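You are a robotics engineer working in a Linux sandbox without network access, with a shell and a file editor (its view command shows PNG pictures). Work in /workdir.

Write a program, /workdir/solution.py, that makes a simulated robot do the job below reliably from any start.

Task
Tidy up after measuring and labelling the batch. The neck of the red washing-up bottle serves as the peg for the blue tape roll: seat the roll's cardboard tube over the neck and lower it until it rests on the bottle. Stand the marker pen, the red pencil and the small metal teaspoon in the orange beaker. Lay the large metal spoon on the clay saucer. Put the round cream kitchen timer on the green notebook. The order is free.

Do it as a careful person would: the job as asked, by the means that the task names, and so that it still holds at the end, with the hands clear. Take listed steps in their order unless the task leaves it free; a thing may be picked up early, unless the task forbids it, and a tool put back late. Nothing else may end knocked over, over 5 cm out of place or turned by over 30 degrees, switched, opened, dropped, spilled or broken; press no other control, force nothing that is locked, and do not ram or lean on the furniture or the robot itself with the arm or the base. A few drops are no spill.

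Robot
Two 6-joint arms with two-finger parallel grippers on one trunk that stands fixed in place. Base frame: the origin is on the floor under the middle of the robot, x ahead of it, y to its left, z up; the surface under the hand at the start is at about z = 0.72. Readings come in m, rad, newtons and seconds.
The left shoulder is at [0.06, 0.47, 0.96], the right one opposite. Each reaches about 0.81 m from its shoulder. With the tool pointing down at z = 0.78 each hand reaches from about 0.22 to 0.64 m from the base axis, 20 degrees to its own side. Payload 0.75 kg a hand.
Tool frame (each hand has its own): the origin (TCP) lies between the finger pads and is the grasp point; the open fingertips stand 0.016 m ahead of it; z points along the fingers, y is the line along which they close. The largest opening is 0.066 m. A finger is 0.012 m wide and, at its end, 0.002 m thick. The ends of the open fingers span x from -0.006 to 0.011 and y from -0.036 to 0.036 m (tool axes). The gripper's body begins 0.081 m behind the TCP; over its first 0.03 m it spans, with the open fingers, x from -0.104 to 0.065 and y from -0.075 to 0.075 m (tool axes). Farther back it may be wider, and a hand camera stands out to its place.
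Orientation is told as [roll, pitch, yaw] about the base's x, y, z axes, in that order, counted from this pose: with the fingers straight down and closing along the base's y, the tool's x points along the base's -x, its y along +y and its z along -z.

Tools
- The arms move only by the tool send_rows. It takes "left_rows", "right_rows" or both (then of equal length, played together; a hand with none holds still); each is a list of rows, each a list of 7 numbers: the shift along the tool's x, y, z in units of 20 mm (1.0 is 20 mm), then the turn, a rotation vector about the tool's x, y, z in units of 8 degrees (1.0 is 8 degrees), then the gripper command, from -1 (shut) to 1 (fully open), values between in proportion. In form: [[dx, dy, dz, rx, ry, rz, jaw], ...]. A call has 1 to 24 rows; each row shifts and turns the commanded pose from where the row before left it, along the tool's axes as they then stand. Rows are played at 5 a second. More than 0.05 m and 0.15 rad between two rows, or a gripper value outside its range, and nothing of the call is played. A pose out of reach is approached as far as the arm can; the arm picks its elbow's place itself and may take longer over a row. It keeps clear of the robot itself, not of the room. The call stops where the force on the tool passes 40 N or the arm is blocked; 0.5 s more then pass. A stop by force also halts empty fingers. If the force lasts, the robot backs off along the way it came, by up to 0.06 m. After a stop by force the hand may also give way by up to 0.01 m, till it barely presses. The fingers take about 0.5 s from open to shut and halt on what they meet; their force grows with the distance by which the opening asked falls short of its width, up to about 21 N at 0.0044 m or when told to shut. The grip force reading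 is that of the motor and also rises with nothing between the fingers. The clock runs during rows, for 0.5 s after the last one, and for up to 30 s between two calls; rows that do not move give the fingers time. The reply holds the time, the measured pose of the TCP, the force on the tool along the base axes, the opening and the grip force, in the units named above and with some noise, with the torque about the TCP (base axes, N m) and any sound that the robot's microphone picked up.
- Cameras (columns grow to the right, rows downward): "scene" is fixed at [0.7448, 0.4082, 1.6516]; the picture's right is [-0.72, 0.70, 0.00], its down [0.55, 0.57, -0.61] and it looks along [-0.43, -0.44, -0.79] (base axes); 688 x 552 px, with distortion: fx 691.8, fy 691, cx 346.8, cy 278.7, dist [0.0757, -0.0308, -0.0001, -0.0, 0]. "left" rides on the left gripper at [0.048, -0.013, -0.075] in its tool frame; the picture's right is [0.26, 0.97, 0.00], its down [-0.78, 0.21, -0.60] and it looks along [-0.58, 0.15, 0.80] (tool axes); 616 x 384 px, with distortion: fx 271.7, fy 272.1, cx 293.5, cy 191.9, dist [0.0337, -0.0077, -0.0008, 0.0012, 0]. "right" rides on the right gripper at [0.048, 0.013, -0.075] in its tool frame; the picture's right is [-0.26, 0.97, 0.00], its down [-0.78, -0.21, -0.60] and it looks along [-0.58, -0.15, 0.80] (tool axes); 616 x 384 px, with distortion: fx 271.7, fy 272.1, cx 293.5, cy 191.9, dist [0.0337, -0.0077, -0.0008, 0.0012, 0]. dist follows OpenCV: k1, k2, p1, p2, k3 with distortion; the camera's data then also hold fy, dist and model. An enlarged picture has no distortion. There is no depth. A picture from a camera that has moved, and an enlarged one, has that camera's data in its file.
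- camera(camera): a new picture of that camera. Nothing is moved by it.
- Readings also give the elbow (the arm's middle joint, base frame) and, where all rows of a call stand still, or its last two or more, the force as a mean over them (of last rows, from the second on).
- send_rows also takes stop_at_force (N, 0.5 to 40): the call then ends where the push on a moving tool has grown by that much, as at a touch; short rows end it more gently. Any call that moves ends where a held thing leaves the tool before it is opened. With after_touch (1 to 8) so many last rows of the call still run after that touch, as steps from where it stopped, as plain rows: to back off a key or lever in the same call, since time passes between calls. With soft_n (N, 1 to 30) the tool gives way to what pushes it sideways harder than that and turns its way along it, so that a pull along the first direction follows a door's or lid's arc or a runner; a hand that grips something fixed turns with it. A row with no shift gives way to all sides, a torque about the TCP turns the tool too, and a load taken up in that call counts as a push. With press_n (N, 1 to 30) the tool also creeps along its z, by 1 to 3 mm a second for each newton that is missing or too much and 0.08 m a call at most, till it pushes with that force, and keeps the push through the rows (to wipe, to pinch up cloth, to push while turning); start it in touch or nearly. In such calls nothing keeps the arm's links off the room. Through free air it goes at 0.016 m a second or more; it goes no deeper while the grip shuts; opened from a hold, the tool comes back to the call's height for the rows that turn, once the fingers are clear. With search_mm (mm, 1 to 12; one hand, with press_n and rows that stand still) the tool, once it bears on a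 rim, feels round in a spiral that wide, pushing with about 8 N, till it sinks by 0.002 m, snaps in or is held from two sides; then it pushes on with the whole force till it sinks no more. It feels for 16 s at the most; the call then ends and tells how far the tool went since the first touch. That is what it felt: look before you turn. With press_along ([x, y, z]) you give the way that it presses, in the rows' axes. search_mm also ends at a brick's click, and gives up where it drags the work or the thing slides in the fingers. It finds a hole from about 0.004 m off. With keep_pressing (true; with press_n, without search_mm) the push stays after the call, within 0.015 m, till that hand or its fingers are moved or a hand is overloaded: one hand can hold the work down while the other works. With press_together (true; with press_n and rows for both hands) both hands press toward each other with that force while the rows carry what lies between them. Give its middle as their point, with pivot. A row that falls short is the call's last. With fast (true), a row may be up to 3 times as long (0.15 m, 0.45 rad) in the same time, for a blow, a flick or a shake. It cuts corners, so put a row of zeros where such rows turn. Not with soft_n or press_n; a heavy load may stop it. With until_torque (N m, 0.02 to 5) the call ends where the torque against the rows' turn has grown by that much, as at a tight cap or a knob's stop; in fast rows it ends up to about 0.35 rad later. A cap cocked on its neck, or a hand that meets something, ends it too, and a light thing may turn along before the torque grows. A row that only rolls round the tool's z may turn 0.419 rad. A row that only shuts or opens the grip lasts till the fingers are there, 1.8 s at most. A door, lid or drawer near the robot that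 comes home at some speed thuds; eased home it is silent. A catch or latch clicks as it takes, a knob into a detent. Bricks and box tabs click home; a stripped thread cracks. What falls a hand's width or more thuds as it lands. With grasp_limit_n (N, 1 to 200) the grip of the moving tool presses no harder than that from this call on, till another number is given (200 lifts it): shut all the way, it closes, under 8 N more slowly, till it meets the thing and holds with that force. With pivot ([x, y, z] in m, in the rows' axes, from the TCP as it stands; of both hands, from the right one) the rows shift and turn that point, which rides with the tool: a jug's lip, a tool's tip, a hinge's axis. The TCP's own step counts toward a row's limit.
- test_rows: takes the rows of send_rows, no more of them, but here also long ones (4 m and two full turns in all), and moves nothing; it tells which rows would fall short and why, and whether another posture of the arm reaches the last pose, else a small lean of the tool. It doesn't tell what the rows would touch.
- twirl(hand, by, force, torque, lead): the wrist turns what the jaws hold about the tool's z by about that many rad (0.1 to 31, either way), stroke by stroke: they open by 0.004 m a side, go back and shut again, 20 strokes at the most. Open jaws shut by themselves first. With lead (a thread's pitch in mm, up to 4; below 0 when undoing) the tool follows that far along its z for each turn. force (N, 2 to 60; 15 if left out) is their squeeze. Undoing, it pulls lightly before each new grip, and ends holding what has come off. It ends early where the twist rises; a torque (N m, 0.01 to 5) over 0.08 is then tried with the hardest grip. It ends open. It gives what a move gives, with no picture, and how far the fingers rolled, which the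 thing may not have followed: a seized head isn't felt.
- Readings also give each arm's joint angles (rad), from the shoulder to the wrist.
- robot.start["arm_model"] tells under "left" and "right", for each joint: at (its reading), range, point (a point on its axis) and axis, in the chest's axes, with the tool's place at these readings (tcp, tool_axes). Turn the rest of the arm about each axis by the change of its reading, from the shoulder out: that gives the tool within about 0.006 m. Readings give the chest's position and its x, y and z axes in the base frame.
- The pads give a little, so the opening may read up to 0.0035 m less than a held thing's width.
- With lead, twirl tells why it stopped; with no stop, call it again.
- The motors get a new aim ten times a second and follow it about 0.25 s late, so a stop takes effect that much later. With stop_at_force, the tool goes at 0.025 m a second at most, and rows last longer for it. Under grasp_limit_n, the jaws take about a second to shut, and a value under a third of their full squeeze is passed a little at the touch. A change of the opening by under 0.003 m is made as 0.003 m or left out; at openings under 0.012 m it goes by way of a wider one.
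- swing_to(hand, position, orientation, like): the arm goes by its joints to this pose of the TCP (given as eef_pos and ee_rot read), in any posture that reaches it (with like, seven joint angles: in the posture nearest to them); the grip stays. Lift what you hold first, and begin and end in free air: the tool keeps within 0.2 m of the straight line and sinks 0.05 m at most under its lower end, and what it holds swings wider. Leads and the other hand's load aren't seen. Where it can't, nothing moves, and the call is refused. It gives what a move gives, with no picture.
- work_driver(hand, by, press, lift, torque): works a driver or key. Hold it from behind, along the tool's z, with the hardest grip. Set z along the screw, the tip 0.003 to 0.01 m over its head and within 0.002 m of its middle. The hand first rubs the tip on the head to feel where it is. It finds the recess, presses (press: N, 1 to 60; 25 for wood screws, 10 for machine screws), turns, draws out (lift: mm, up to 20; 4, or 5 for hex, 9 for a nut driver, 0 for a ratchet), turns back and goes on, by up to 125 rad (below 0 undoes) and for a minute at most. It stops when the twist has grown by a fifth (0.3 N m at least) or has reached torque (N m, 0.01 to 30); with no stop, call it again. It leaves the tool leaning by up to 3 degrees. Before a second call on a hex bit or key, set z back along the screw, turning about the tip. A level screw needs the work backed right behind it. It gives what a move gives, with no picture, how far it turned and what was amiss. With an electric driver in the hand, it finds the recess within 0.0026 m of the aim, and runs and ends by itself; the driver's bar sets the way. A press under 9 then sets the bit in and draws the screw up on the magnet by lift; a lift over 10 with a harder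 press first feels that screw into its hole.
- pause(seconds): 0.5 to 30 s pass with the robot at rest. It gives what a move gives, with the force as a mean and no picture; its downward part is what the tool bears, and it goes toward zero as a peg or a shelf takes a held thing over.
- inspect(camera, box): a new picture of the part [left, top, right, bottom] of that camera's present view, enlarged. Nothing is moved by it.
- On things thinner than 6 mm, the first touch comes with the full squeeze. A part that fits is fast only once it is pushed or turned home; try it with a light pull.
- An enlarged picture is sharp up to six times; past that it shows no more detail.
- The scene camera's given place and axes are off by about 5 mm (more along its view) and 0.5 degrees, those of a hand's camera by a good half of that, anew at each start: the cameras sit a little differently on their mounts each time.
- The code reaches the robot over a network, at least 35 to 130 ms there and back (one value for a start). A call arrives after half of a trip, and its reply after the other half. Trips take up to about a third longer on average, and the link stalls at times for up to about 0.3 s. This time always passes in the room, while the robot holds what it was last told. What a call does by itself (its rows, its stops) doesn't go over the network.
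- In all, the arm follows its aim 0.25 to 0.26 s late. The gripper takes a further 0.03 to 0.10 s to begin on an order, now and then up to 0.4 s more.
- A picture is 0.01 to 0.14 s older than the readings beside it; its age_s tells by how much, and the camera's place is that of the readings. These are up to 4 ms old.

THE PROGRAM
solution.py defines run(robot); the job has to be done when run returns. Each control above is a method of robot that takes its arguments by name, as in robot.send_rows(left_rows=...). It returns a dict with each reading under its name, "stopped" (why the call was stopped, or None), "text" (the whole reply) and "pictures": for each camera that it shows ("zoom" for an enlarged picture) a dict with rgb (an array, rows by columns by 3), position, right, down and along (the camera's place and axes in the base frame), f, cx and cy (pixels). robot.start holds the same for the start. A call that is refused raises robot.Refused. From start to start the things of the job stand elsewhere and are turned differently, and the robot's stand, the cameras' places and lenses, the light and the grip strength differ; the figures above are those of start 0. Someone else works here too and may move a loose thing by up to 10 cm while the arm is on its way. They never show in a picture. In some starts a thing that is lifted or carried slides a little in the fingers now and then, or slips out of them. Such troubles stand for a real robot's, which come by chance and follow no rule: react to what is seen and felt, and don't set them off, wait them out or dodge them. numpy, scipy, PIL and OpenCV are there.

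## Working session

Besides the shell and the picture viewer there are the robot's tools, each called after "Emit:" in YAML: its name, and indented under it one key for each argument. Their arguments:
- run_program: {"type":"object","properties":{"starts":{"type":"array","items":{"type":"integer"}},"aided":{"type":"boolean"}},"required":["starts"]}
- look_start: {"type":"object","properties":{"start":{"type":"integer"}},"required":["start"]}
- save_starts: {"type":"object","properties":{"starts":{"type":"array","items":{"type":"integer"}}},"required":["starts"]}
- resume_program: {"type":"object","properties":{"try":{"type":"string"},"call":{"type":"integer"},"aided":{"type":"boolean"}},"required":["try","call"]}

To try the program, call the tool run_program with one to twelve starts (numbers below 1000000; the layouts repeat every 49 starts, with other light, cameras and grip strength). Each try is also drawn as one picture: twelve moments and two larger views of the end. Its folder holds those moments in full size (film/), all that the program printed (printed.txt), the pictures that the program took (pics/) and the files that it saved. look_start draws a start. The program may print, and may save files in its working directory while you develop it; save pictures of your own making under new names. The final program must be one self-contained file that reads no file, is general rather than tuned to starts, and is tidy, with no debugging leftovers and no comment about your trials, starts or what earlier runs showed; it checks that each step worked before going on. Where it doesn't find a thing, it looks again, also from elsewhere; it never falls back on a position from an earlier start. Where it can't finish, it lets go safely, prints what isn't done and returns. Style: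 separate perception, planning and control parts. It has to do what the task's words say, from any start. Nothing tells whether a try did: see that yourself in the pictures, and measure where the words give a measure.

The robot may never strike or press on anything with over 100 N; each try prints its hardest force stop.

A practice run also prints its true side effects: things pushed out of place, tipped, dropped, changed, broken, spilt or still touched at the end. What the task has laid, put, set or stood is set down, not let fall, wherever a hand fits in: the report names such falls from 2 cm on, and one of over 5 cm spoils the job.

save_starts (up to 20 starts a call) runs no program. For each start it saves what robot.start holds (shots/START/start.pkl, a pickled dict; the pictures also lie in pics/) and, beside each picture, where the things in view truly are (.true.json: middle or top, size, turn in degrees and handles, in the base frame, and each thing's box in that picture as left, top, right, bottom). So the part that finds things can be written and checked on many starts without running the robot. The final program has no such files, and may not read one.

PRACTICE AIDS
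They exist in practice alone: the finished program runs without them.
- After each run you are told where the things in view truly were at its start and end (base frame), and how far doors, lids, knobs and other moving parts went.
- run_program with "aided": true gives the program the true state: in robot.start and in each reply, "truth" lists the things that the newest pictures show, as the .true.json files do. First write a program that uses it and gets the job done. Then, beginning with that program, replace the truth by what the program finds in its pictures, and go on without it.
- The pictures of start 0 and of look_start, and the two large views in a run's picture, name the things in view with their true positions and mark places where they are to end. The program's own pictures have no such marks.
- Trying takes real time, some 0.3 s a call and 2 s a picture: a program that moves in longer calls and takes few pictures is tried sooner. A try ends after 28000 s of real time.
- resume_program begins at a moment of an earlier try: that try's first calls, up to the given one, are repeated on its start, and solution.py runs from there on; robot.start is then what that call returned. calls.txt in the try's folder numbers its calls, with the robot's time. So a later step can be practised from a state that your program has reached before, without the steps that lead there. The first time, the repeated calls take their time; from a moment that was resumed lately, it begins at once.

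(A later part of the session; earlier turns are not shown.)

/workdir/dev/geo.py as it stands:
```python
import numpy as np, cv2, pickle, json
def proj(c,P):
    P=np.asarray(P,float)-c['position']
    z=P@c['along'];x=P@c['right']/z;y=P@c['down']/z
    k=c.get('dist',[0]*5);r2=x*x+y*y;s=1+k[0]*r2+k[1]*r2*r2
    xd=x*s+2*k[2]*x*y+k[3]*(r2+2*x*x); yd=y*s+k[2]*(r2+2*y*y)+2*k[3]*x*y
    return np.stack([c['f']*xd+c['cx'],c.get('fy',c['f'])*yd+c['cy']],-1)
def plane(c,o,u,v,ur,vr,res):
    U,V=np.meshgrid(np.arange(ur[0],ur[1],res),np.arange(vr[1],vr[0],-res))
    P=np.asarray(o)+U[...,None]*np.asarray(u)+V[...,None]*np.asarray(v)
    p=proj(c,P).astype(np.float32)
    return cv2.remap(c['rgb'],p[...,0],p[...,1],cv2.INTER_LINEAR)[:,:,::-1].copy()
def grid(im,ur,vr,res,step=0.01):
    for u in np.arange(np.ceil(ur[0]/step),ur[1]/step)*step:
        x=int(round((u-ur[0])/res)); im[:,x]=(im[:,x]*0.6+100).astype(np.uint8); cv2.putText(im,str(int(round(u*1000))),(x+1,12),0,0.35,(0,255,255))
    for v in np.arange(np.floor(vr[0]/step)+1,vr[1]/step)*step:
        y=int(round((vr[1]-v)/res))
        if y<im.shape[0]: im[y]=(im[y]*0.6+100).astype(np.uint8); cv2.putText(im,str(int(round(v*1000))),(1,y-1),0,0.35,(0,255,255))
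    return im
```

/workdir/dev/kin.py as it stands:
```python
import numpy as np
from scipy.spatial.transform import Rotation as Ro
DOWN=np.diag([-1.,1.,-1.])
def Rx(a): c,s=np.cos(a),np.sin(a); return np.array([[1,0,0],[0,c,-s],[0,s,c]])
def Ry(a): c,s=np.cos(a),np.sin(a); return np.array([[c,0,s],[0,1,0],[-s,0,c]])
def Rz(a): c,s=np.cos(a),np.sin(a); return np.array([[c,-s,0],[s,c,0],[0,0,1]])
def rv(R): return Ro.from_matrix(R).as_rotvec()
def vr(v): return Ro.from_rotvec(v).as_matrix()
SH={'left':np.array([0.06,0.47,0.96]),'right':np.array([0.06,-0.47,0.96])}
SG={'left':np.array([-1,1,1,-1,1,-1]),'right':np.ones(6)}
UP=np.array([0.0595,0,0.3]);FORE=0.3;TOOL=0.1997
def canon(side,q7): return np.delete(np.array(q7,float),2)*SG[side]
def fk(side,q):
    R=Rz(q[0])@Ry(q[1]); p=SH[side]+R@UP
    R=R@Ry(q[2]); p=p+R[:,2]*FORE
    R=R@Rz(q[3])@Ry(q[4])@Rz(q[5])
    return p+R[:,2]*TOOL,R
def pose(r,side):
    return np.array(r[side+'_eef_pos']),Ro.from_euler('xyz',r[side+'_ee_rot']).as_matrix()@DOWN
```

View /workdir/dev/g.png

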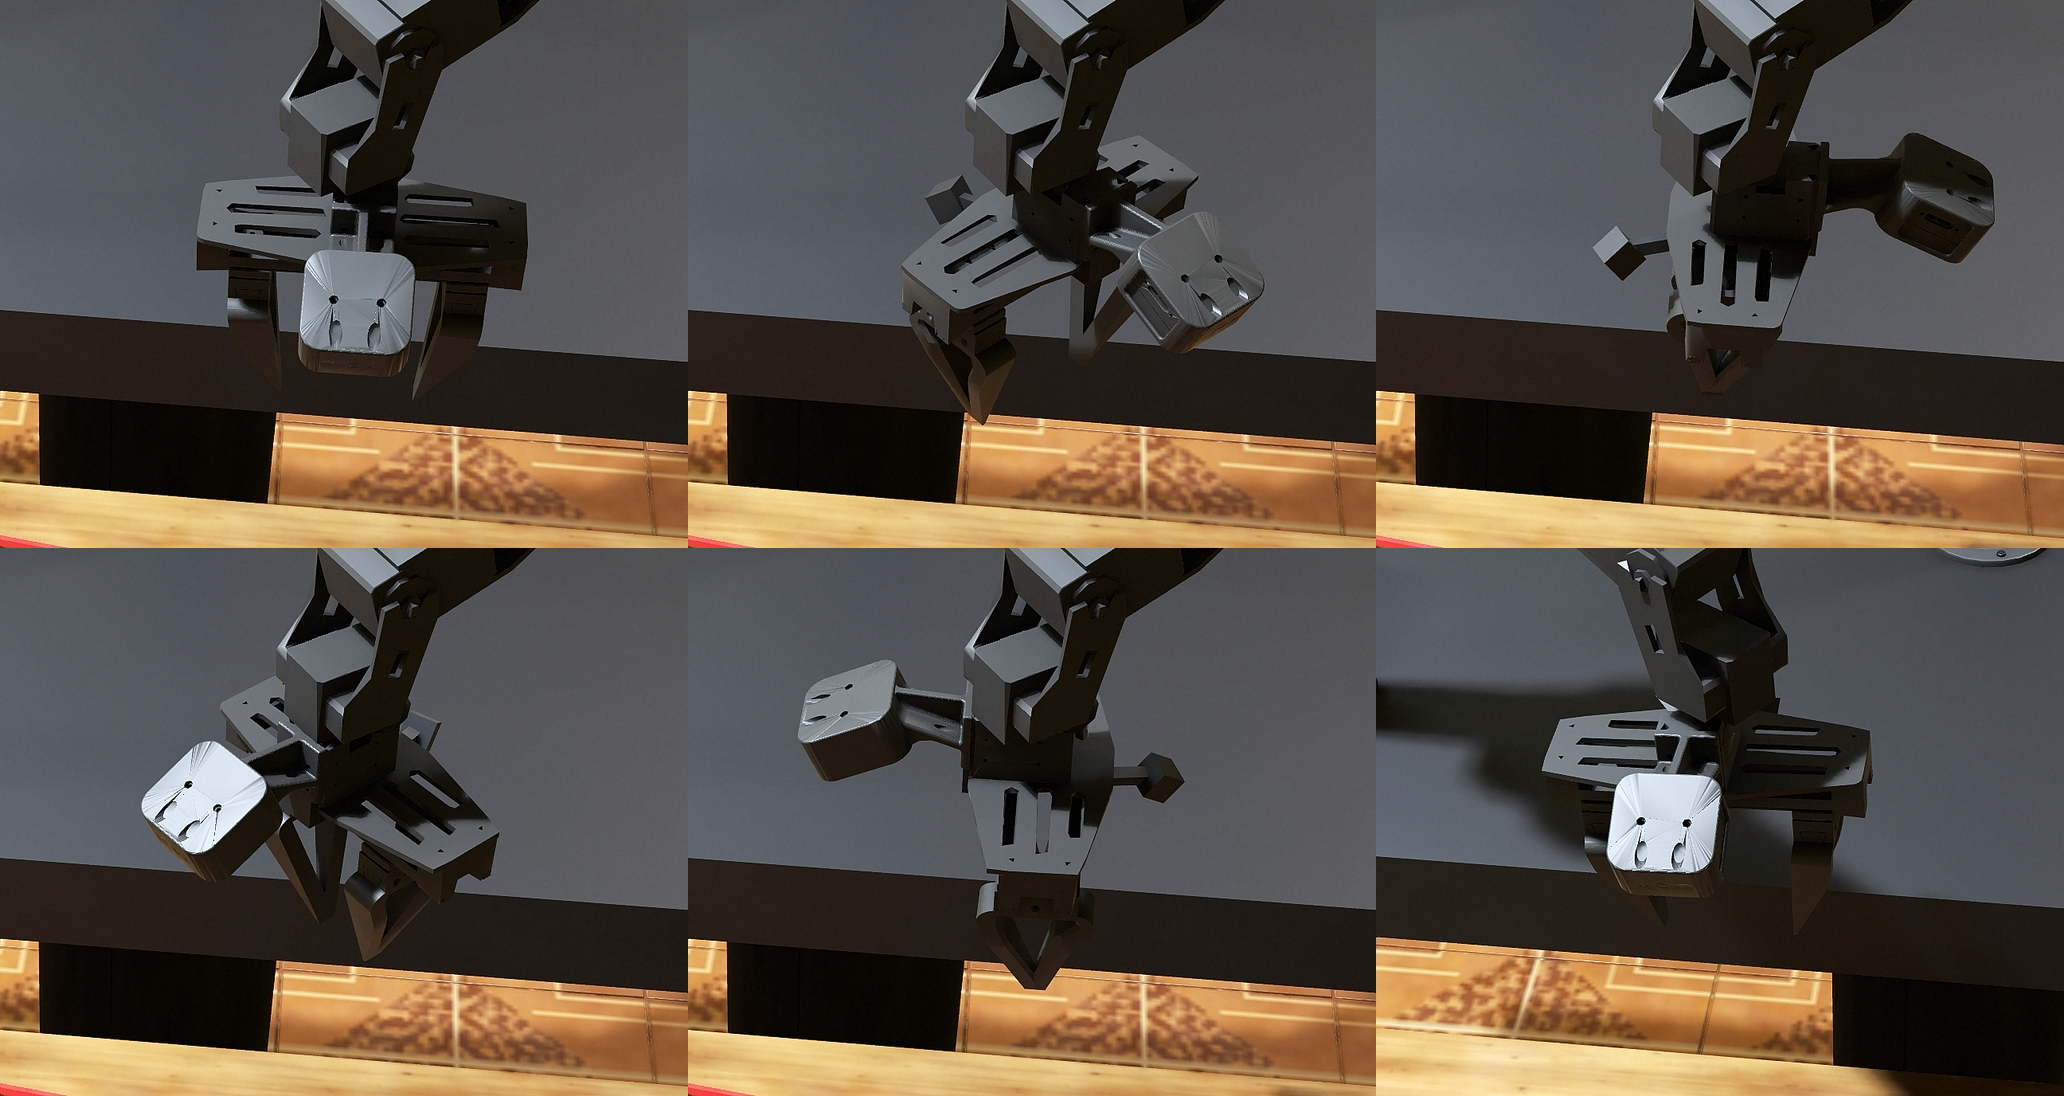

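View /workdir/dev/h.png

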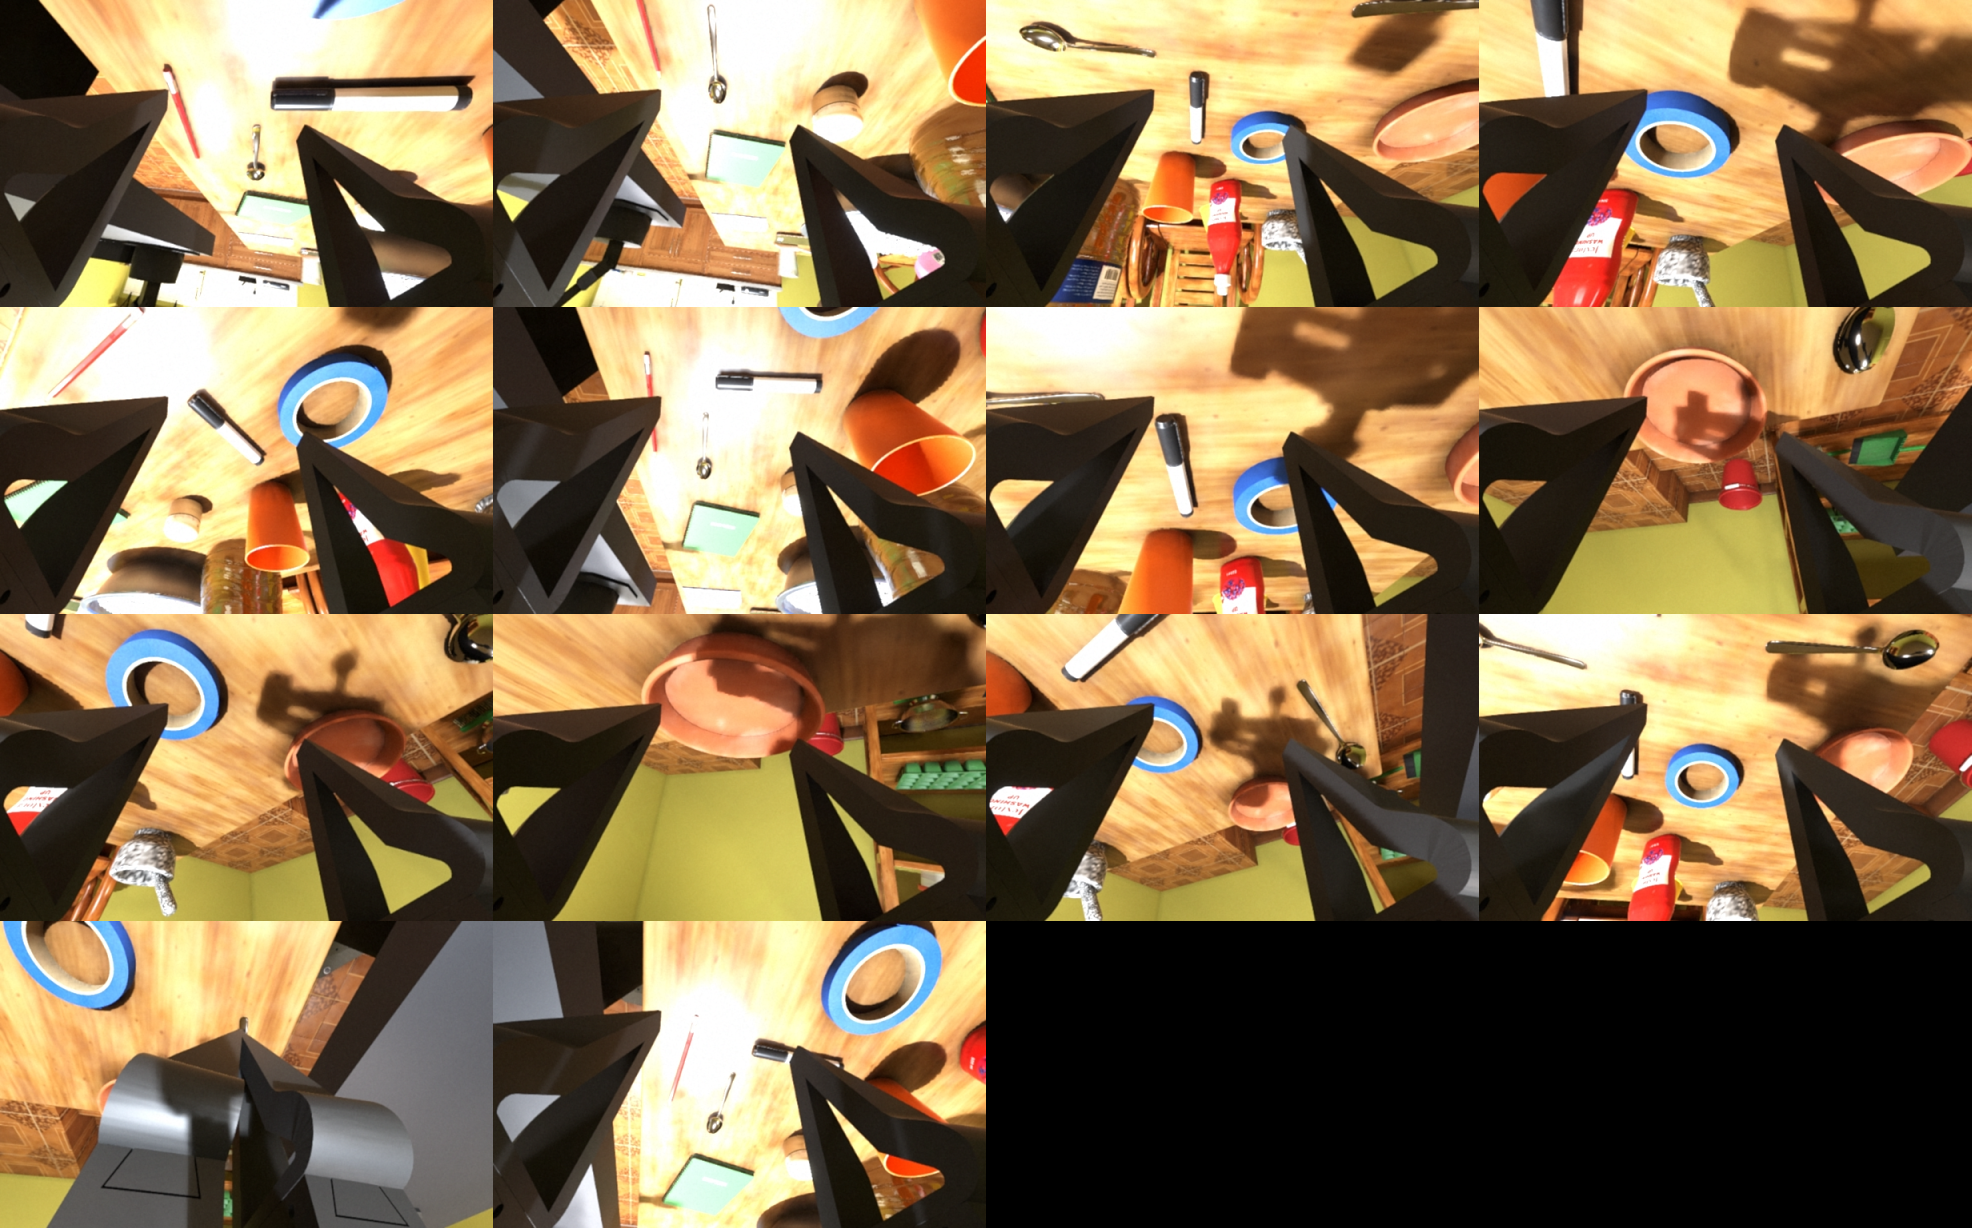

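```bash
cd /workdir/dev; cat > reg.py <<'E'
import numpy as np, cv2, pickle, sys
from geo import *
from kin import *
from scipy.optimize import least_squares
np.set_printoptions(precision=2,suppress=True,linewidth=200)
def moved(c,x):
    R=vr(x[:3]);d=dict(c);d['position']=c['position']+x[3:6]
    M=np.array([c['right'],c['down'],c['along']]).T
    u,_,vt=np.linalg.svd(M);M=R@u@vt
    d['right'],d['down'],d['along']=M.T;return d
def unproj(c,px,z):
    K=np.array([[c['f'],0,c['cx']],[0,c.get('fy',c['f']),c['cy']],[0,0,1]])
    n=cv2.undistortPoints(np.asarray(px,float).reshape(-1,1,2),K,np.asarray(c.get('dist',np.zeros(5)),float))[:,0]
    d=n[:,:1]*c['right']+n[:,1:]*c['down']+c['along']
    return c['position']+d*((z-c['position'][2])/d[:,2])[:,None]
XR,YR,RES=(0.1,0.8),(-0.7,0.55),0.001
GX,GY=np.meshgrid(np.arange(*XR,RES),np.arange(*YR,RES),indexing='ij')
def ortho(c,z=0.72,mask=None):
    P=np.stack([GX,GY,np.full_like(GX,z)],-1)
    p=proj(c,P).astype(np.float32);dd=(P-c['position']);dep=dd@c['along']
    h,w=c['rgb'].shape[:2]
    ok=(dep>0.5*np.linalg.norm(dd,axis=-1))&(p[...,0]>1)&(p[...,0]<w-2)&(p[...,1]>1)&(p[...,1]<h-2)
    if mask is not None: ok&=cv2.remap(mask.astype(np.uint8),p[...,0],p[...,1],cv2.INTER_NEAREST)>0
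    return cv2.remap(c['rgb'],p[...,0],p[...,1],cv2.INTER_LINEAR),ok
def mosaic(tiles,x=np.zeros(6),z=0.72):
    S=0;W=0
    for t in tiles:
        im,ok=ortho(moved(t,x),z)
        w=cv2.distanceTransform(ok.astype(np.uint8),cv2.DIST_L2,3).clip(0,30)**2
        S=S+im*w[...,None];W=W+w
    return (S/np.maximum(W,1e-6)[...,None]).astype(np.uint8),W>0
def feat(im,ok):
    g=np.log(im[...,1].astype(np.float32)+im[...,2]+20);m=ok.astype(np.float32)
    b=lambda a,s:cv2.GaussianBlur(a*m,(0,0),s)/np.maximum(cv2.GaussianBlur(m,(0,0),s),1e-3)
    d=b(g,1.0)-b(g,3.5)
    return (d/np.sqrt(b(d*d,6)+1e-5)*m).astype(np.float32)
def scene_error(d):
    T={t['name']:t for t in d['start']['truth']}
    tiles=d['tiles'];x=np.zeros(6)
    a=np.linspace(0,2*np.pi,90,endpoint=False);U=np.c_[np.cos(a),np.sin(a),0*a]
    C=[]
    for n,r,z,pol in (('masking tape',0.041,0.745,'b'),('orange beaker',0.043,0.835,'rim'),('notebook',0,0.733,'g')):
        t=T[n];im,ok=mosaic(tiles,x,z);im=im.astype(np.float32)+5
        c=np.array([*t['centre'][:2],z]);best=None
        if pol=='b': f=np.log(im[...,2]/im[...,0]);P=c+U*r;N=U
        if pol=='rim':
            f=np.log(im[...,1]);P=c+U*r;N=U
        if pol=='g':
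            f=-np.log(im[...,1]/im[...,0]);yaw=np.radians(t['yaw']);s=np.linspace(-1,1,30)
            P=np.r_[np.c_[s*.06,s*0+.105],np.c_[s*.06,s*0-.105],np.c_[s*0+0.0775,s*.09]];N=np.r_[[[0,1]]*30,[[0,-1]]*30,[[1,0]]*30]
            P=np.c_[P,np.zeros(90)]@Rz(yaw).T+c;N=np.c_[N,np.zeros(90)]@Rz(yaw).T
        f=cv2.GaussianBlur(f,(0,0),0.7)
        def smp(Q): return cv2.remap(f,((Q[...,1]-YR[0])/RES).astype(np.float32),((Q[...,0]-XR[0])/RES).astype(np.float32),cv2.INTER_LINEAR)
        o=np.stack(np.meshgrid(np.arange(-25,25,.4),np.arange(-25,25,.4),[0]),-1).reshape(-1,3)*1e-3
        Q=P[None]+o[:,None]
        if pol=='rim': s=(2*smp(Q)-smp(Q+N*.003)-smp(Q-N*.003)).clip(-.3,.3).mean(1)
        else: s=(smp(Q+N*.001)-smp(Q-N*.001)).clip(-.5,.5).mean(1)
        k=s.argmax();print(n,o[k]*1000,s[k]);C.append((c,c+o[k]))
    c0=dict(d['scene']);c0.pop('dist')
    def res(x): return np.r_[np.concatenate([(proj(moved(c0,x),p)-proj(c0,q))/0.3 for p,q in C]),x[:3]/0.006,x[3:]/0.004]
    x=least_squares(res,np.zeros(6)).x;print('scene err',np.degrees(x[:3]),x[3:]*1000,res(x)[:6])
    return x
def register(c,Fm,okm,x0=None):
    dark=cv2.dilate((c['rgb'].max(2)<70).astype(np.uint8),np.ones((7,7)))==0
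    wood=dark&(c['rgb'][...,0].astype(int)-c['rgb'][...,2]>25)
    x=np.zeros(6) if x0 is None else x0.copy();rng=np.random.default_rng(0)
    for it,S in enumerate((36,24,10,5,4)):
        cm=moved(c,x);im,ok=ortho(cm,mask=wood)
        ok&=np.hypot(GX-cm['position'][0],GY-cm['position'][1])<2.0*(cm['position'][2]-0.72)
        F=feat(im,ok);H=16;W=[];PX=[]
        okk=cv2.blur((ok&okm).astype(np.float32),(2*H,2*H))>0.75
        for i in range(H+S,F.shape[0]-H-S,12):
            for j in range(H+S,F.shape[1]-H-S,12):
                if not okk[i,j]: continue
                r=cv2.matchTemplate(Fm[i-H-S:i+H+S+1,j-H-S:j+H+S+1],F[i-H:i+H+1,j-H:j+H+1],cv2.TM_CCOEFF_NORMED)
                a,b=np.unravel_index(r.argmax(),r.shape)
                if r[a,b]<0.45 or min(a,b)==0 or max(a,b)==2*S: continue
                da=(r[a-1,b]-r[a+1,b])/2/(r[a-1,b]+r[a+1,b]-2*r[a,b]);db=(r[a,b-1]-r[a,b+1])/2/(r[a,b-1]+r[a,b+1]-2*r[a,b])
                W.append([GX[i,j]+(a-S+da)*RES,GY[i,j]+(b-S+db)*RES,0.72]);PX.append(proj(cm,[GX[i,j],GY[i,j],0.72]))
        if len(W)<12: return None
        W=np.array(W);PX=np.array(PX)
        def res(x,k=slice(None)): return np.r_[((unproj(moved(c,x),PX[k],0.72)-W[k])[:,:2]/0.0005).ravel(),x[:3]/0.06,x[3:]/0.015]
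        if it<2:
            best=-1
            for _ in range(60):
                k=rng.choice(len(W),3,replace=False);y=least_squares(res,x,args=(k,),max_nfev=6).x
                n=(np.linalg.norm(res(y)[:-6].reshape(-1,2),axis=1)<5).sum()
                if n>best: best,xb=n,y
            x=xb
        s=least_squares(res,x,loss='cauchy',f_scale=2);x=s.x
    n=(np.linalg.norm(res(x)[:-6].reshape(-1,2),axis=1)<2).sum()
    cov=np.linalg.inv(s.jac.T@s.jac)
    return x,n,len(W),np.sqrt(np.diag(cov))
if __name__=='__main__':
    d=pickle.load(open(sys.argv[1]+'/log.pkl','rb'))
    xs=scene_error(d)
    M,okm=mosaic(d['tiles'],xs);cv2.imwrite('mos.png',M[:,:,::-1]);Fm=feat(M,okm)
    out=[]
    for e in d['log']:
        r=register(e['pic'],Fm,okm)
        if r is None or r[1]<25: continue
        x,n,N,sd=r;p,R=pose(e['r'],e['side'])
        dp=x[3:]+(vr(x[:3])-np.eye(3))@(p-e['pic']['position'])
        print(e['side'][0],np.array(e['r'][e['side']+'_joint angles']),'rot',np.degrees(x[:3]),'tcp',dp*1000,n,N,np.degrees(sd[:3]).max().round(2),(sd[3:].max()*1000).round(1),flush=True)
        out.append(dict(side=e['side'],r=e['r'],cmd=e['cmd'],x=x,n=n,N=N,sd=sd,campos=e['pic']['position']))
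    pickle.dump(out,open(sys.argv[1]+'/reg.pkl','wb'))
E
time python3 reg.py ../runs/004_start5
```

```text
masking tape [-11.8  -5.    0. ] 0.5
orange beaker [-10.6  -3.8   0. ] 0.29852974
notebook [-10.6  -4.2   0. ] 0.34069183
scene err [ 0.02 -0.28 -0.16] [7.77 2.23 4.11] [ 0.66 -0.02 -0.15  0.24 -0.46 -0.18]
l [ 0.76  0.56  0.    1.71  0.63  0.77 -1.59] rot [ 0.87  1.52 -2.59] tcp [-0.91  9.21  4.96] 77 103 0.07 0.4
l [ 0.83  0.19  0.    2.   -0.57  0.59  1.02] rot [ 2.6   0.58 -0.6 ] tcp [2.06 9.36 0.31] 407 456 0.02 0.1
l [ 0.84  0.65  0.    1.08  0.37  1.21 -1.13] rot [ 1.81  0.95 -2.19] tcp [ 1.6  11.18  2.37] 134 172 0.05 0.4
l [ 0.74 -0.08  0.    2.33  0.08  0.71 -0.31] rot [ 1.69  1.59 -2.04] tcp [0.21 8.51 1.91] 263 317 0.02 0.2
l [ 1.27  0.38  0.    1.62 -0.36  1.02  1.31] rot [ 2.79 -0.02 -0.88] tcp [ 4.06 11.59  3.62] 303 404 0.01 0.1
l [ 0.79 -0.19  0.    2.23 -0.37  0.96  1.24] rot [ 2.58  1.17 -0.8 ] tcp [1.68 6.77 1.45] 228 272 0.04 0.4
l [ 0.99  0.49  0.    1.72 -0.34  0.86  1.44] rot [ 2.7   0.7  -0.98] tcp [1.86 8.84 5.3 ] 124 143 0.05 0.3
l [ 1.    0.27  0.    1.7  -0.15  1.24  1.88] rot [ 2.28  0.85 -1.41] tcp [3.17 8.47 4.18] 230 324 0.03 0.2
l [ 0.92  0.36  0.    1.66  0.01  0.95 -0.03] rot [ 2.25  1.16 -1.57] tcp [ 1.44 10.51  3.27] 334 402 0.02 0.1
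l [ 0.73  0.48  0.    1.52  0.5   0.91 -1.22] rot [ 1.6   1.36 -2.21] tcp [-0.68  9.53  2.12] 244 309 0.03 0.2
l [ 0.84  0.51  0.    1.26  0.12  1.29 -0.95] rot [ 2.03  1.3  -1.76] tcp [ 2.34 10.47  4.34] 204 273 0.03 0.2
l [ 1.    0.27  0.    1.71 -0.02  1.23 -0.3 ] rot [ 2.11  1.28 -1.63] tcp [ 3.93 11.02  6.1 ] 569 723 0.01 0.1
l [ 1.04  0.58  0.    1.56 -0.09  0.93  0.83] rot [ 2.41  0.96 -1.66] tcp [1.44 9.52 5.35] 122 170 0.04 0.2
l [0.94 0.59 0.   1.09 0.   1.48 0.07] rot [ 2.14  1.19 -1.34] tcp [ 2.05 10.1   5.75] 409 485 0.02 0.1
l [ 0.71  0.23  0.    2.   -0.28  0.99  1.95] rot [ 1.95  1.81 -1.13] tcp [3.05 5.35 5.24] 96 128 0.08 0.3
l [ 0.93  0.19  0.    1.74 -0.22  1.29  1.94] rot [ 2.29  1.2  -1.07] tcp [3.15 7.9  4.25] 209 267 0.03 0.2
l [ 0.87  0.39  0.    1.64 -0.21  1.07  1.44] rot [ 2.43  1.3  -1.03] tcp [1.27 7.11 5.23] 402 476 0.02 0.1
l [ 0.52  0.1   0.    1.95  0.44  0.92 -1.2 ] rot [ 1.06  1.85 -2.34] tcp [-0.87  7.8   1.8 ] 352 467 0.02 0.2
l [ 0.89  0.38  0.    2.15 -0.78  0.87  2.32] rot [ 2.99  0.09 -0.16] tcp [5.98 2.69 5.7 ] 46 51 0.16 0.7
l [ 1.04  0.83  0.    0.72 -0.47  1.68  1.75] rot [ 2.33  1.13 -0.21] tcp [0.75 6.34 5.84] 354 492 0.02 0.2
l [ 1.01  0.53  0.    1.31 -0.09  1.34  1.82] rot [ 2.46  0.82 -1.38] tcp [4.56 6.73 6.05] 420 526 0.02 0.1
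l [ 0.71  0.21  0.    1.77  0.44  1.01 -1.32] rot [ 1.34  1.44 -2.33] tcp [0.74 9.69 2.44] 266 367 0.02 0.2
l [0.99 0.34 0.   1.58 0.   1.22 0.99] rot [ 2.31  1.09 -1.59] tcp [2.13 8.73 5.35] 464 586 0.01 0.1
l [0.99 0.34 0.   1.57 0.   1.22 1.78] rot [ 2.23  1.09 -1.63] tcp [2.76 7.88 5.43] 405 511 0.02 0.1
l [0.99 0.34 0.   1.57 0.   1.22 2.56] rot [ 2.07  0.93 -1.68] tcp [3.62 8.14 5.1 ] 263 315 0.04 0.3
l [0.99 0.34 0.   1.57 0.   1.22 0.2 ] rot [ 2.24  1.09 -1.61] tcp [ 2.36 10.51  5.38] 365 416 0.02 0.1
l [ 0.99  0.34  0.    1.57  0.    1.23 -0.58] rot [ 2.29  1.16 -1.58] tcp [ 3.38 11.21  6.01] 311 414 0.02 0.1
r [ 1.13  0.99  0.    0.51 -0.38  1.83  2.02] rot [1.91 0.73 0.46] tcp [-2.57  0.29 -1.53] 303 348 0.03 0.2
r [ 0.63  0.3   0.    2.1  -0.04  0.78 -0.67] rot [ 1.63 -0.95 -1.37] tcp [-1.69  3.79 -0.33] 129 144 0.05 0.3
r [ 0.95  0.21  0.    1.7  -0.02  1.16  0.29] rot [ 1.95 -0.1  -0.82] tcp [-1.97  3.83 -1.55] 435 554 0.01 0.1
r [ 0.79  0.14  0.    2.24 -0.13  0.76  1.64] rot [ 1.94 -0.23 -0.97] tcp [-3.68  1.24 -0.77] 101 118 0.06 0.3
r [ 0.82  0.21  0.    1.77 -0.02  1.05  0.24] rot [ 1.96 -0.42 -1.04] tcp [-1.72  3.4  -0.87] 279 355 0.02 0.1
r [ 0.63  0.07  0.    2.09  0.19  0.92 -1.21] rot [ 1.67 -0.95 -1.64] tcp [-1.81  4.93  0.54] 282 369 0.02 0.2
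r [ 0.89  0.22  0.    1.74 -0.19  1.18  1.62] rot [ 2.12  0.09 -0.55] tcp [-3.61  1.41 -1.34] 212 264 0.03 0.2
r [ 1.04  0.57  0.    1.25 -0.41  1.02  1.01] rot [ 1.77  0.34 -0.11] tcp [-2.22  2.1  -0.11] 236 276 0.04 0.2
r [ 1.08  0.41  0.    1.92 -0.02  0.73  0.1 ] rot [ 1.72 -0.24 -1.42] tcp [-1.47  4.66 -0.11] 148 176 0.05 0.2
r [ 0.6   0.3   0.    2.07 -0.04  0.81 -0.74] rot [ 1.79 -1.22 -1.63] tcp [-1.34  4.6  -0.72] 125 148 0.05 0.3
r [ 0.74  0.27  0.    1.93  0.56  0.82 -1.51] rot [ 1.11 -0.88 -2.12] tcp [0.97 2.28 1.77] 150 208 0.03 0.2
r [ 0.94  0.27  0.    1.68  0.21  1.   -0.81] rot [ 2.   -0.05 -1.33] tcp [-1.9   4.98  1.  ] 236 293 0.02 0.2
r [ 0.94  0.1   0.    2.33 -0.72  0.84  2.12] rot [ 1.89  0.88 -0.47] tcp [-7.66  0.45 -2.58] 99 112 0.04 0.3
r [ 0.52  0.14  0.    1.84  0.46  1.   -1.33] rot [ 1.46 -1.09 -1.88] tcp [0.69 2.6  2.16] 368 466 0.01 0.1
r [ 0.94  0.44  0.    1.84  0.02  0.46 -0.02] rot [ 1.89 -0.2  -1.35] tcp [0.29 1.19 3.03] 132 154 0.04 0.2
r [ 1.06  0.1   0.    1.92 -0.15  0.84  0.45] rot [ 2.04  0.11 -0.73] tcp [-2.1   4.04  0.02] 333 411 0.01 0.1
r [ 1.23  0.36  0.    1.81 -0.57  1.26  2.23] rot [1.83 1.16 0.04] tcp [-7.08 -0.16 -3.4 ] 204 249 0.04 0.2
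r [ 0.93  0.6   0.    1.19  0.28  1.19 -1.1 ] rot [ 1.98 -0.2  -1.34] tcp [-1.28  5.51  2.06] 276 344 0.02 0.1
r [ 1.16  0.48  0.    1.44 -0.33  1.22  1.67] rot [1.88 0.67 0.02] tcp [-3.83  1.48 -1.09] 342 405 0.02 0.1
r [ 0.65  0.17  0.    2.42 -0.72  0.22  1.05] rot [ 1.79 -0.15 -1.19] tcp [-4.54  3.24  0.29] 42 52 0.15 0.5
r [ 1.01  0.46  0.    1.79 -0.01  0.91 -0.16] rot [ 1.89 -0.37 -1.39] tcp [-2.27  3.96 -0.74] 149 174 0.04 0.2
r [ 0.45  0.04  0.    2.3   0.63  0.71 -1.6 ] rot [ 0.65 -1.38 -2.31] tcp [1.61 1.16 0.75] 219 265 0.03 0.2
r [0.99 0.33 0.   1.58 0.   1.22 0.99] rot [ 1.94  0.07 -0.89] tcp [-2.35  3.04 -0.72] 284 351 0.02 0.1
r [1.   0.34 0.   1.57 0.   1.23 0.2 ] rot [ 1.92 -0.08 -0.91] tcp [-2.5   5.26 -0.95] 398 475 0.02 0.1
r [ 1.    0.34  0.    1.57  0.    1.23 -0.57] rot [ 1.76  0.04 -0.87] tcp [-3.02  6.92 -0.5 ] 192 222 0.1 0.5
r [1.   0.34 0.   1.57 0.   1.23 1.79] rot [ 2.06  0.17 -0.85] tcp [-3.23  1.84 -0.32] 194 250 0.03 0.2
r [ 1.    0.34  0.    1.57 -0.    1.22  2.56] rot [ 2.07  0.22 -0.87] tcp [-4.96  2.11 -0.57] 358 435 0.02 0.1/workdir/dev/reg.py:20: RuntimeWarning: overflow encountered in cast
  p=proj(c,P).astype(np.float32);dd=(P-c['position']);dep=dd@c['along']

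real	1m16.011s
user	1m12.793s
sys	0m4.352s
```

```bash
cd /workdir/dev; cat > fitk.py <<'E'
import numpy as np,pickle,sys
from kin import *
from scipy.optimize import least_squares
np.set_printoptions(precision=2,suppress=True,linewidth=200)
def frames(side,q):
    o=[SH[side]];ax=[np.array([0,0,1.])];R=Rz(q[0]);o.append(SH[side]);ax.append(R[:,1])
    R=R@Ry(q[1]);e=SH[side]+R@UP;o.append(e);ax.append(R[:,1])
    R=R@Ry(q[2]);w=e+R[:,2]*FORE;o.append(w);ax.append(R[:,2])
    R=R@Rz(q[3]);o.append(w);ax.append(R[:,1]);R=R@Ry(q[4]);o.append(w);ax.append(R[:,2]);R=R@Rz(q[5])
    return np.array(o),np.array(ax),w+R[:,2]*TOOL,R
def torque(side,q):
    o,ax,p,R=frames(side,q)
    ms=[(0.8,o[1]+(o[2]-o[1])*0.7,1),(0.8,o[2]+(o[3]-o[2])*0.6,2),(0.75,p-R[:,2]*0.115-R[:,0]*0.008,5)]
    t=np.zeros(6)
    for m,c,last in ms:
        for j in range(last+1): t[j]+=ax[j]@np.cross(c-o[j],[0,0,-9.81*m])
    return t
def fit(D,side,use,verbose=True):
    D=[e for e in D if e['side']==side and e['n']>60]
    pre=[]
    for e in D:
        q=canon(side,e['r'][side+'_joint angles']);p,R=pose(e['r'],side)
        o,ax,_,_=frames(side,q);t=torque(side,q);c=e['campos']
        J=np.r_[ax.T,np.cross(ax,c-o).T]
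        cols={'off':J,'sag':J*t,'back':J*np.tanh(t/0.05),
          'cam':np.block([[R,np.zeros((3,3))],[np.zeros((3,3)),R]]),
          'base':np.block([[np.eye(3),np.zeros((3,3))],[np.cross(np.eye(3),c-SH[side]).T,np.eye(3)]]),
          'gain':J*(q-np.array([0,0.3,1.7,0,1,0]))}
        pre.append(cols)
    pri={'off':[.04]*6,'sag':[.02]*6,'back':[.01]*6,'cam':[.005]*3+[.003]*3,'base':[.004]*3+[.004]*3,'gain':[0.02]*6}
    W=np.r_[[1/0.002]*3,[1/0.0005]*3]
    A=np.concatenate([np.hstack([c[u] for u in use])*W[:,None] for c in pre]);b=np.concatenate([e['x']*W for e in D])
    P=np.concatenate([pri[u] for u in use])
    x=np.linalg.solve(A.T@A+np.diag(1/P**2),A.T@b);r=(b-A@x).reshape(-1,6)/W
    print(side,use,'rms deg',np.degrees(r[:,:3].std(0)),'mm',r[:,3:].std(0)*1000)
    if verbose:
        for i,u in enumerate(use): print('    ',u,x[6*i:6*i+6]*1000)
    return r,D
if __name__=='__main__':
    D=pickle.load(open(sys.argv[1]+'/reg.pkl','rb'))
    for side in('left','right'):
        for use in (['off'],['off','cam'],['off','cam','base'],['off','cam','sag'],['off','cam','sag','base'],['off','cam','sag','back','base'],['off','cam','sag','back','base','gain']):
            fit(D,side,use)
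E
python3 fitk.py ../runs/004_start5
```

```text
left ['off'] rms deg [0.3  0.27 0.27] mm [1.55 2.3  1.05]
     off [ 12.99  -0.26 -14.97   5.69  55.97  38.15]
left ['off', 'cam'] rms deg [0.19 0.19 0.18] mm [1.08 1.32 1.33]
     off [ 13.73   8.67 -13.87   7.66  47.86  37.86]
     cam [ 5.44  1.63 -0.21  0.89 -0.21 -4.92]
left ['off', 'cam', 'base'] rms deg [0.11 0.09 0.1 ] mm [0.52 0.64 0.59]
     off [-7.92 -4.77 10.63  8.28 39.94 16.87]
     cam [ 0.37  0.6  -0.34  1.57 -0.47 -5.16]
     base [-3.35 -0.28 -0.08 11.45  1.78 -0.41]
left ['off', 'cam', 'sag'] rms deg [0.23 0.19 0.11] mm [1.03 1.36 0.79]
     off [ 13.7   23.65 -29.21   7.84  46.19  37.65]
     cam [ 5.74  3.69 -0.23  1.08 -0.13 -5.9 ]
     sag [  0.    -1.94   4.69 -17.02 -22.7   -1.14]
left ['off', 'cam', 'sag', 'base'] rms deg [0.12 0.09 0.1 ] mm [0.5  0.58 0.53]
     off [-7.18  2.88  1.24  8.06 39.44 17.54]
     cam [ 0.81  0.93 -0.25  1.58 -0.47 -5.17]
     sag [ 0.   -0.72  2.22 -2.1  -9.05 -0.39]
     base [-3.14 -0.56 -0.07 10.83  2.08  0.26]
left ['off', 'cam', 'sag', 'back', 'base'] rms deg [0.11 0.09 0.1 ] mm [0.5  0.6  0.54]
     off [-7.08  2.7   1.26  8.16 39.34 17.58]
     cam [ 0.62  0.83 -0.27  1.57 -0.45 -5.15]
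     sag [  0.    -0.73   2.12   2.26 -20.12  -0.38]
     back [ 0.    0.17  0.08 -0.92  1.5  -1.92]
     base [-3.02 -0.13 -0.07 10.72  2.08  0.32]
left ['off', 'cam', 'sag', 'back', 'base', 'gain'] rms deg [0.1  0.08 0.1 ] mm [0.48 0.54 0.51]
     off [-2.91 -1.56 16.78  8.95 40.27 18.07]
     cam [ 0.76  0.62 -0.12  1.55 -0.4  -5.14]
     sag [  0.    -0.77  -1.64  -0.67 -21.09  -0.3 ]
     back [ 0.   -0.1   1.05 -0.39  1.96 -1.52]
     base [-3.42  0.37 -0.03 10.98  0.78 -0.64]
     gain [ 3.39 -3.76 -7.41 -1.32 -4.12 -0.32]
right ['off'] rms deg [0.14 0.22 0.12] mm [0.87 1.95 0.6 ]
     off [  0.71 -12.61  21.25  21.76 -37.66   8.18]
right ['off', 'cam'] rms deg [0.12 0.12 0.13] mm [0.54 1.18 0.49]
     off [  2.27 -13.91  25.39  22.78 -40.8    9.19]
     cam [ 4.63 -0.37  0.21 -1.85 -0.86 -0.16]
right ['off', 'cam', 'base'] rms deg [0.08 0.11 0.13] mm [0.37 0.62 0.48]
     off [ -8.17  -2.05  10.31  23.54 -36.62  -1.03]
     cam [ 2.04  0.72 -0.02 -2.2  -0.98 -0.1 ]
     base [ 0.44 -2.4  -0.08 -5.93 -0.13  0.22]
right ['off', 'cam', 'sag'] rms deg [0.12 0.12 0.13] mm [0.55 1.18 0.44]
     off [  2.31 -17.63  25.5   22.68 -40.29   9.31]
     cam [ 4.51 -0.03  0.2  -1.8  -0.86  0.04]
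     sag [ 0.    0.5  -0.05 -0.53 -2.32 -0.32]
right ['off', 'cam', 'sag', 'base'] rms deg [0.09 0.11 0.12] mm [0.35 0.57 0.41]
     off [ -9.56   4.66   2.82  24.15 -37.53  -2.7 ]
     cam [ 1.86  1.   -0.01 -2.17 -0.99 -0.02]
     sag [ 0.   -0.72  1.68 -5.84  0.28 -0.37]
     base [-0.47 -2.23 -0.1  -6.78 -0.33  0.95]
right ['off', 'cam', 'sag', 'back', 'base'] rms deg [0.09 0.11 0.12] mm [0.35 0.57 0.41]
     off [ -9.55   4.09   2.32  24.17 -37.1   -2.64]
     cam [ 1.77  1.72 -0.02 -2.06 -0.98  0.01]
     sag [ 0.   -0.68  1.75 -0.12  1.7  -0.38]
     back [ 0.    0.26  0.14 -1.73 -0.81 -1.89]
     base [-0.26 -2.39 -0.1  -6.76 -0.31  0.85]
right ['off', 'cam', 'sag', 'back', 'base', 'gain'] rms deg [0.09 0.11 0.11] mm [0.35 0.55 0.42]
     off [ -9.61  -7.89  13.78  23.46 -35.01  -1.89]
     cam [ 1.69  1.17  0.   -2.1  -0.93 -0.18]
     sag [ 0.    1.02 -2.03 -3.67  4.62 -0.17]
     back [ 0.   -0.49  0.86 -0.32 -0.31 -0.85]
     base [-0.07 -2.16 -0.1  -6.54 -0.08 -0.3 ]
     gain [  0.15 -10.48  -3.63  -1.48   0.73  -1.17]
```

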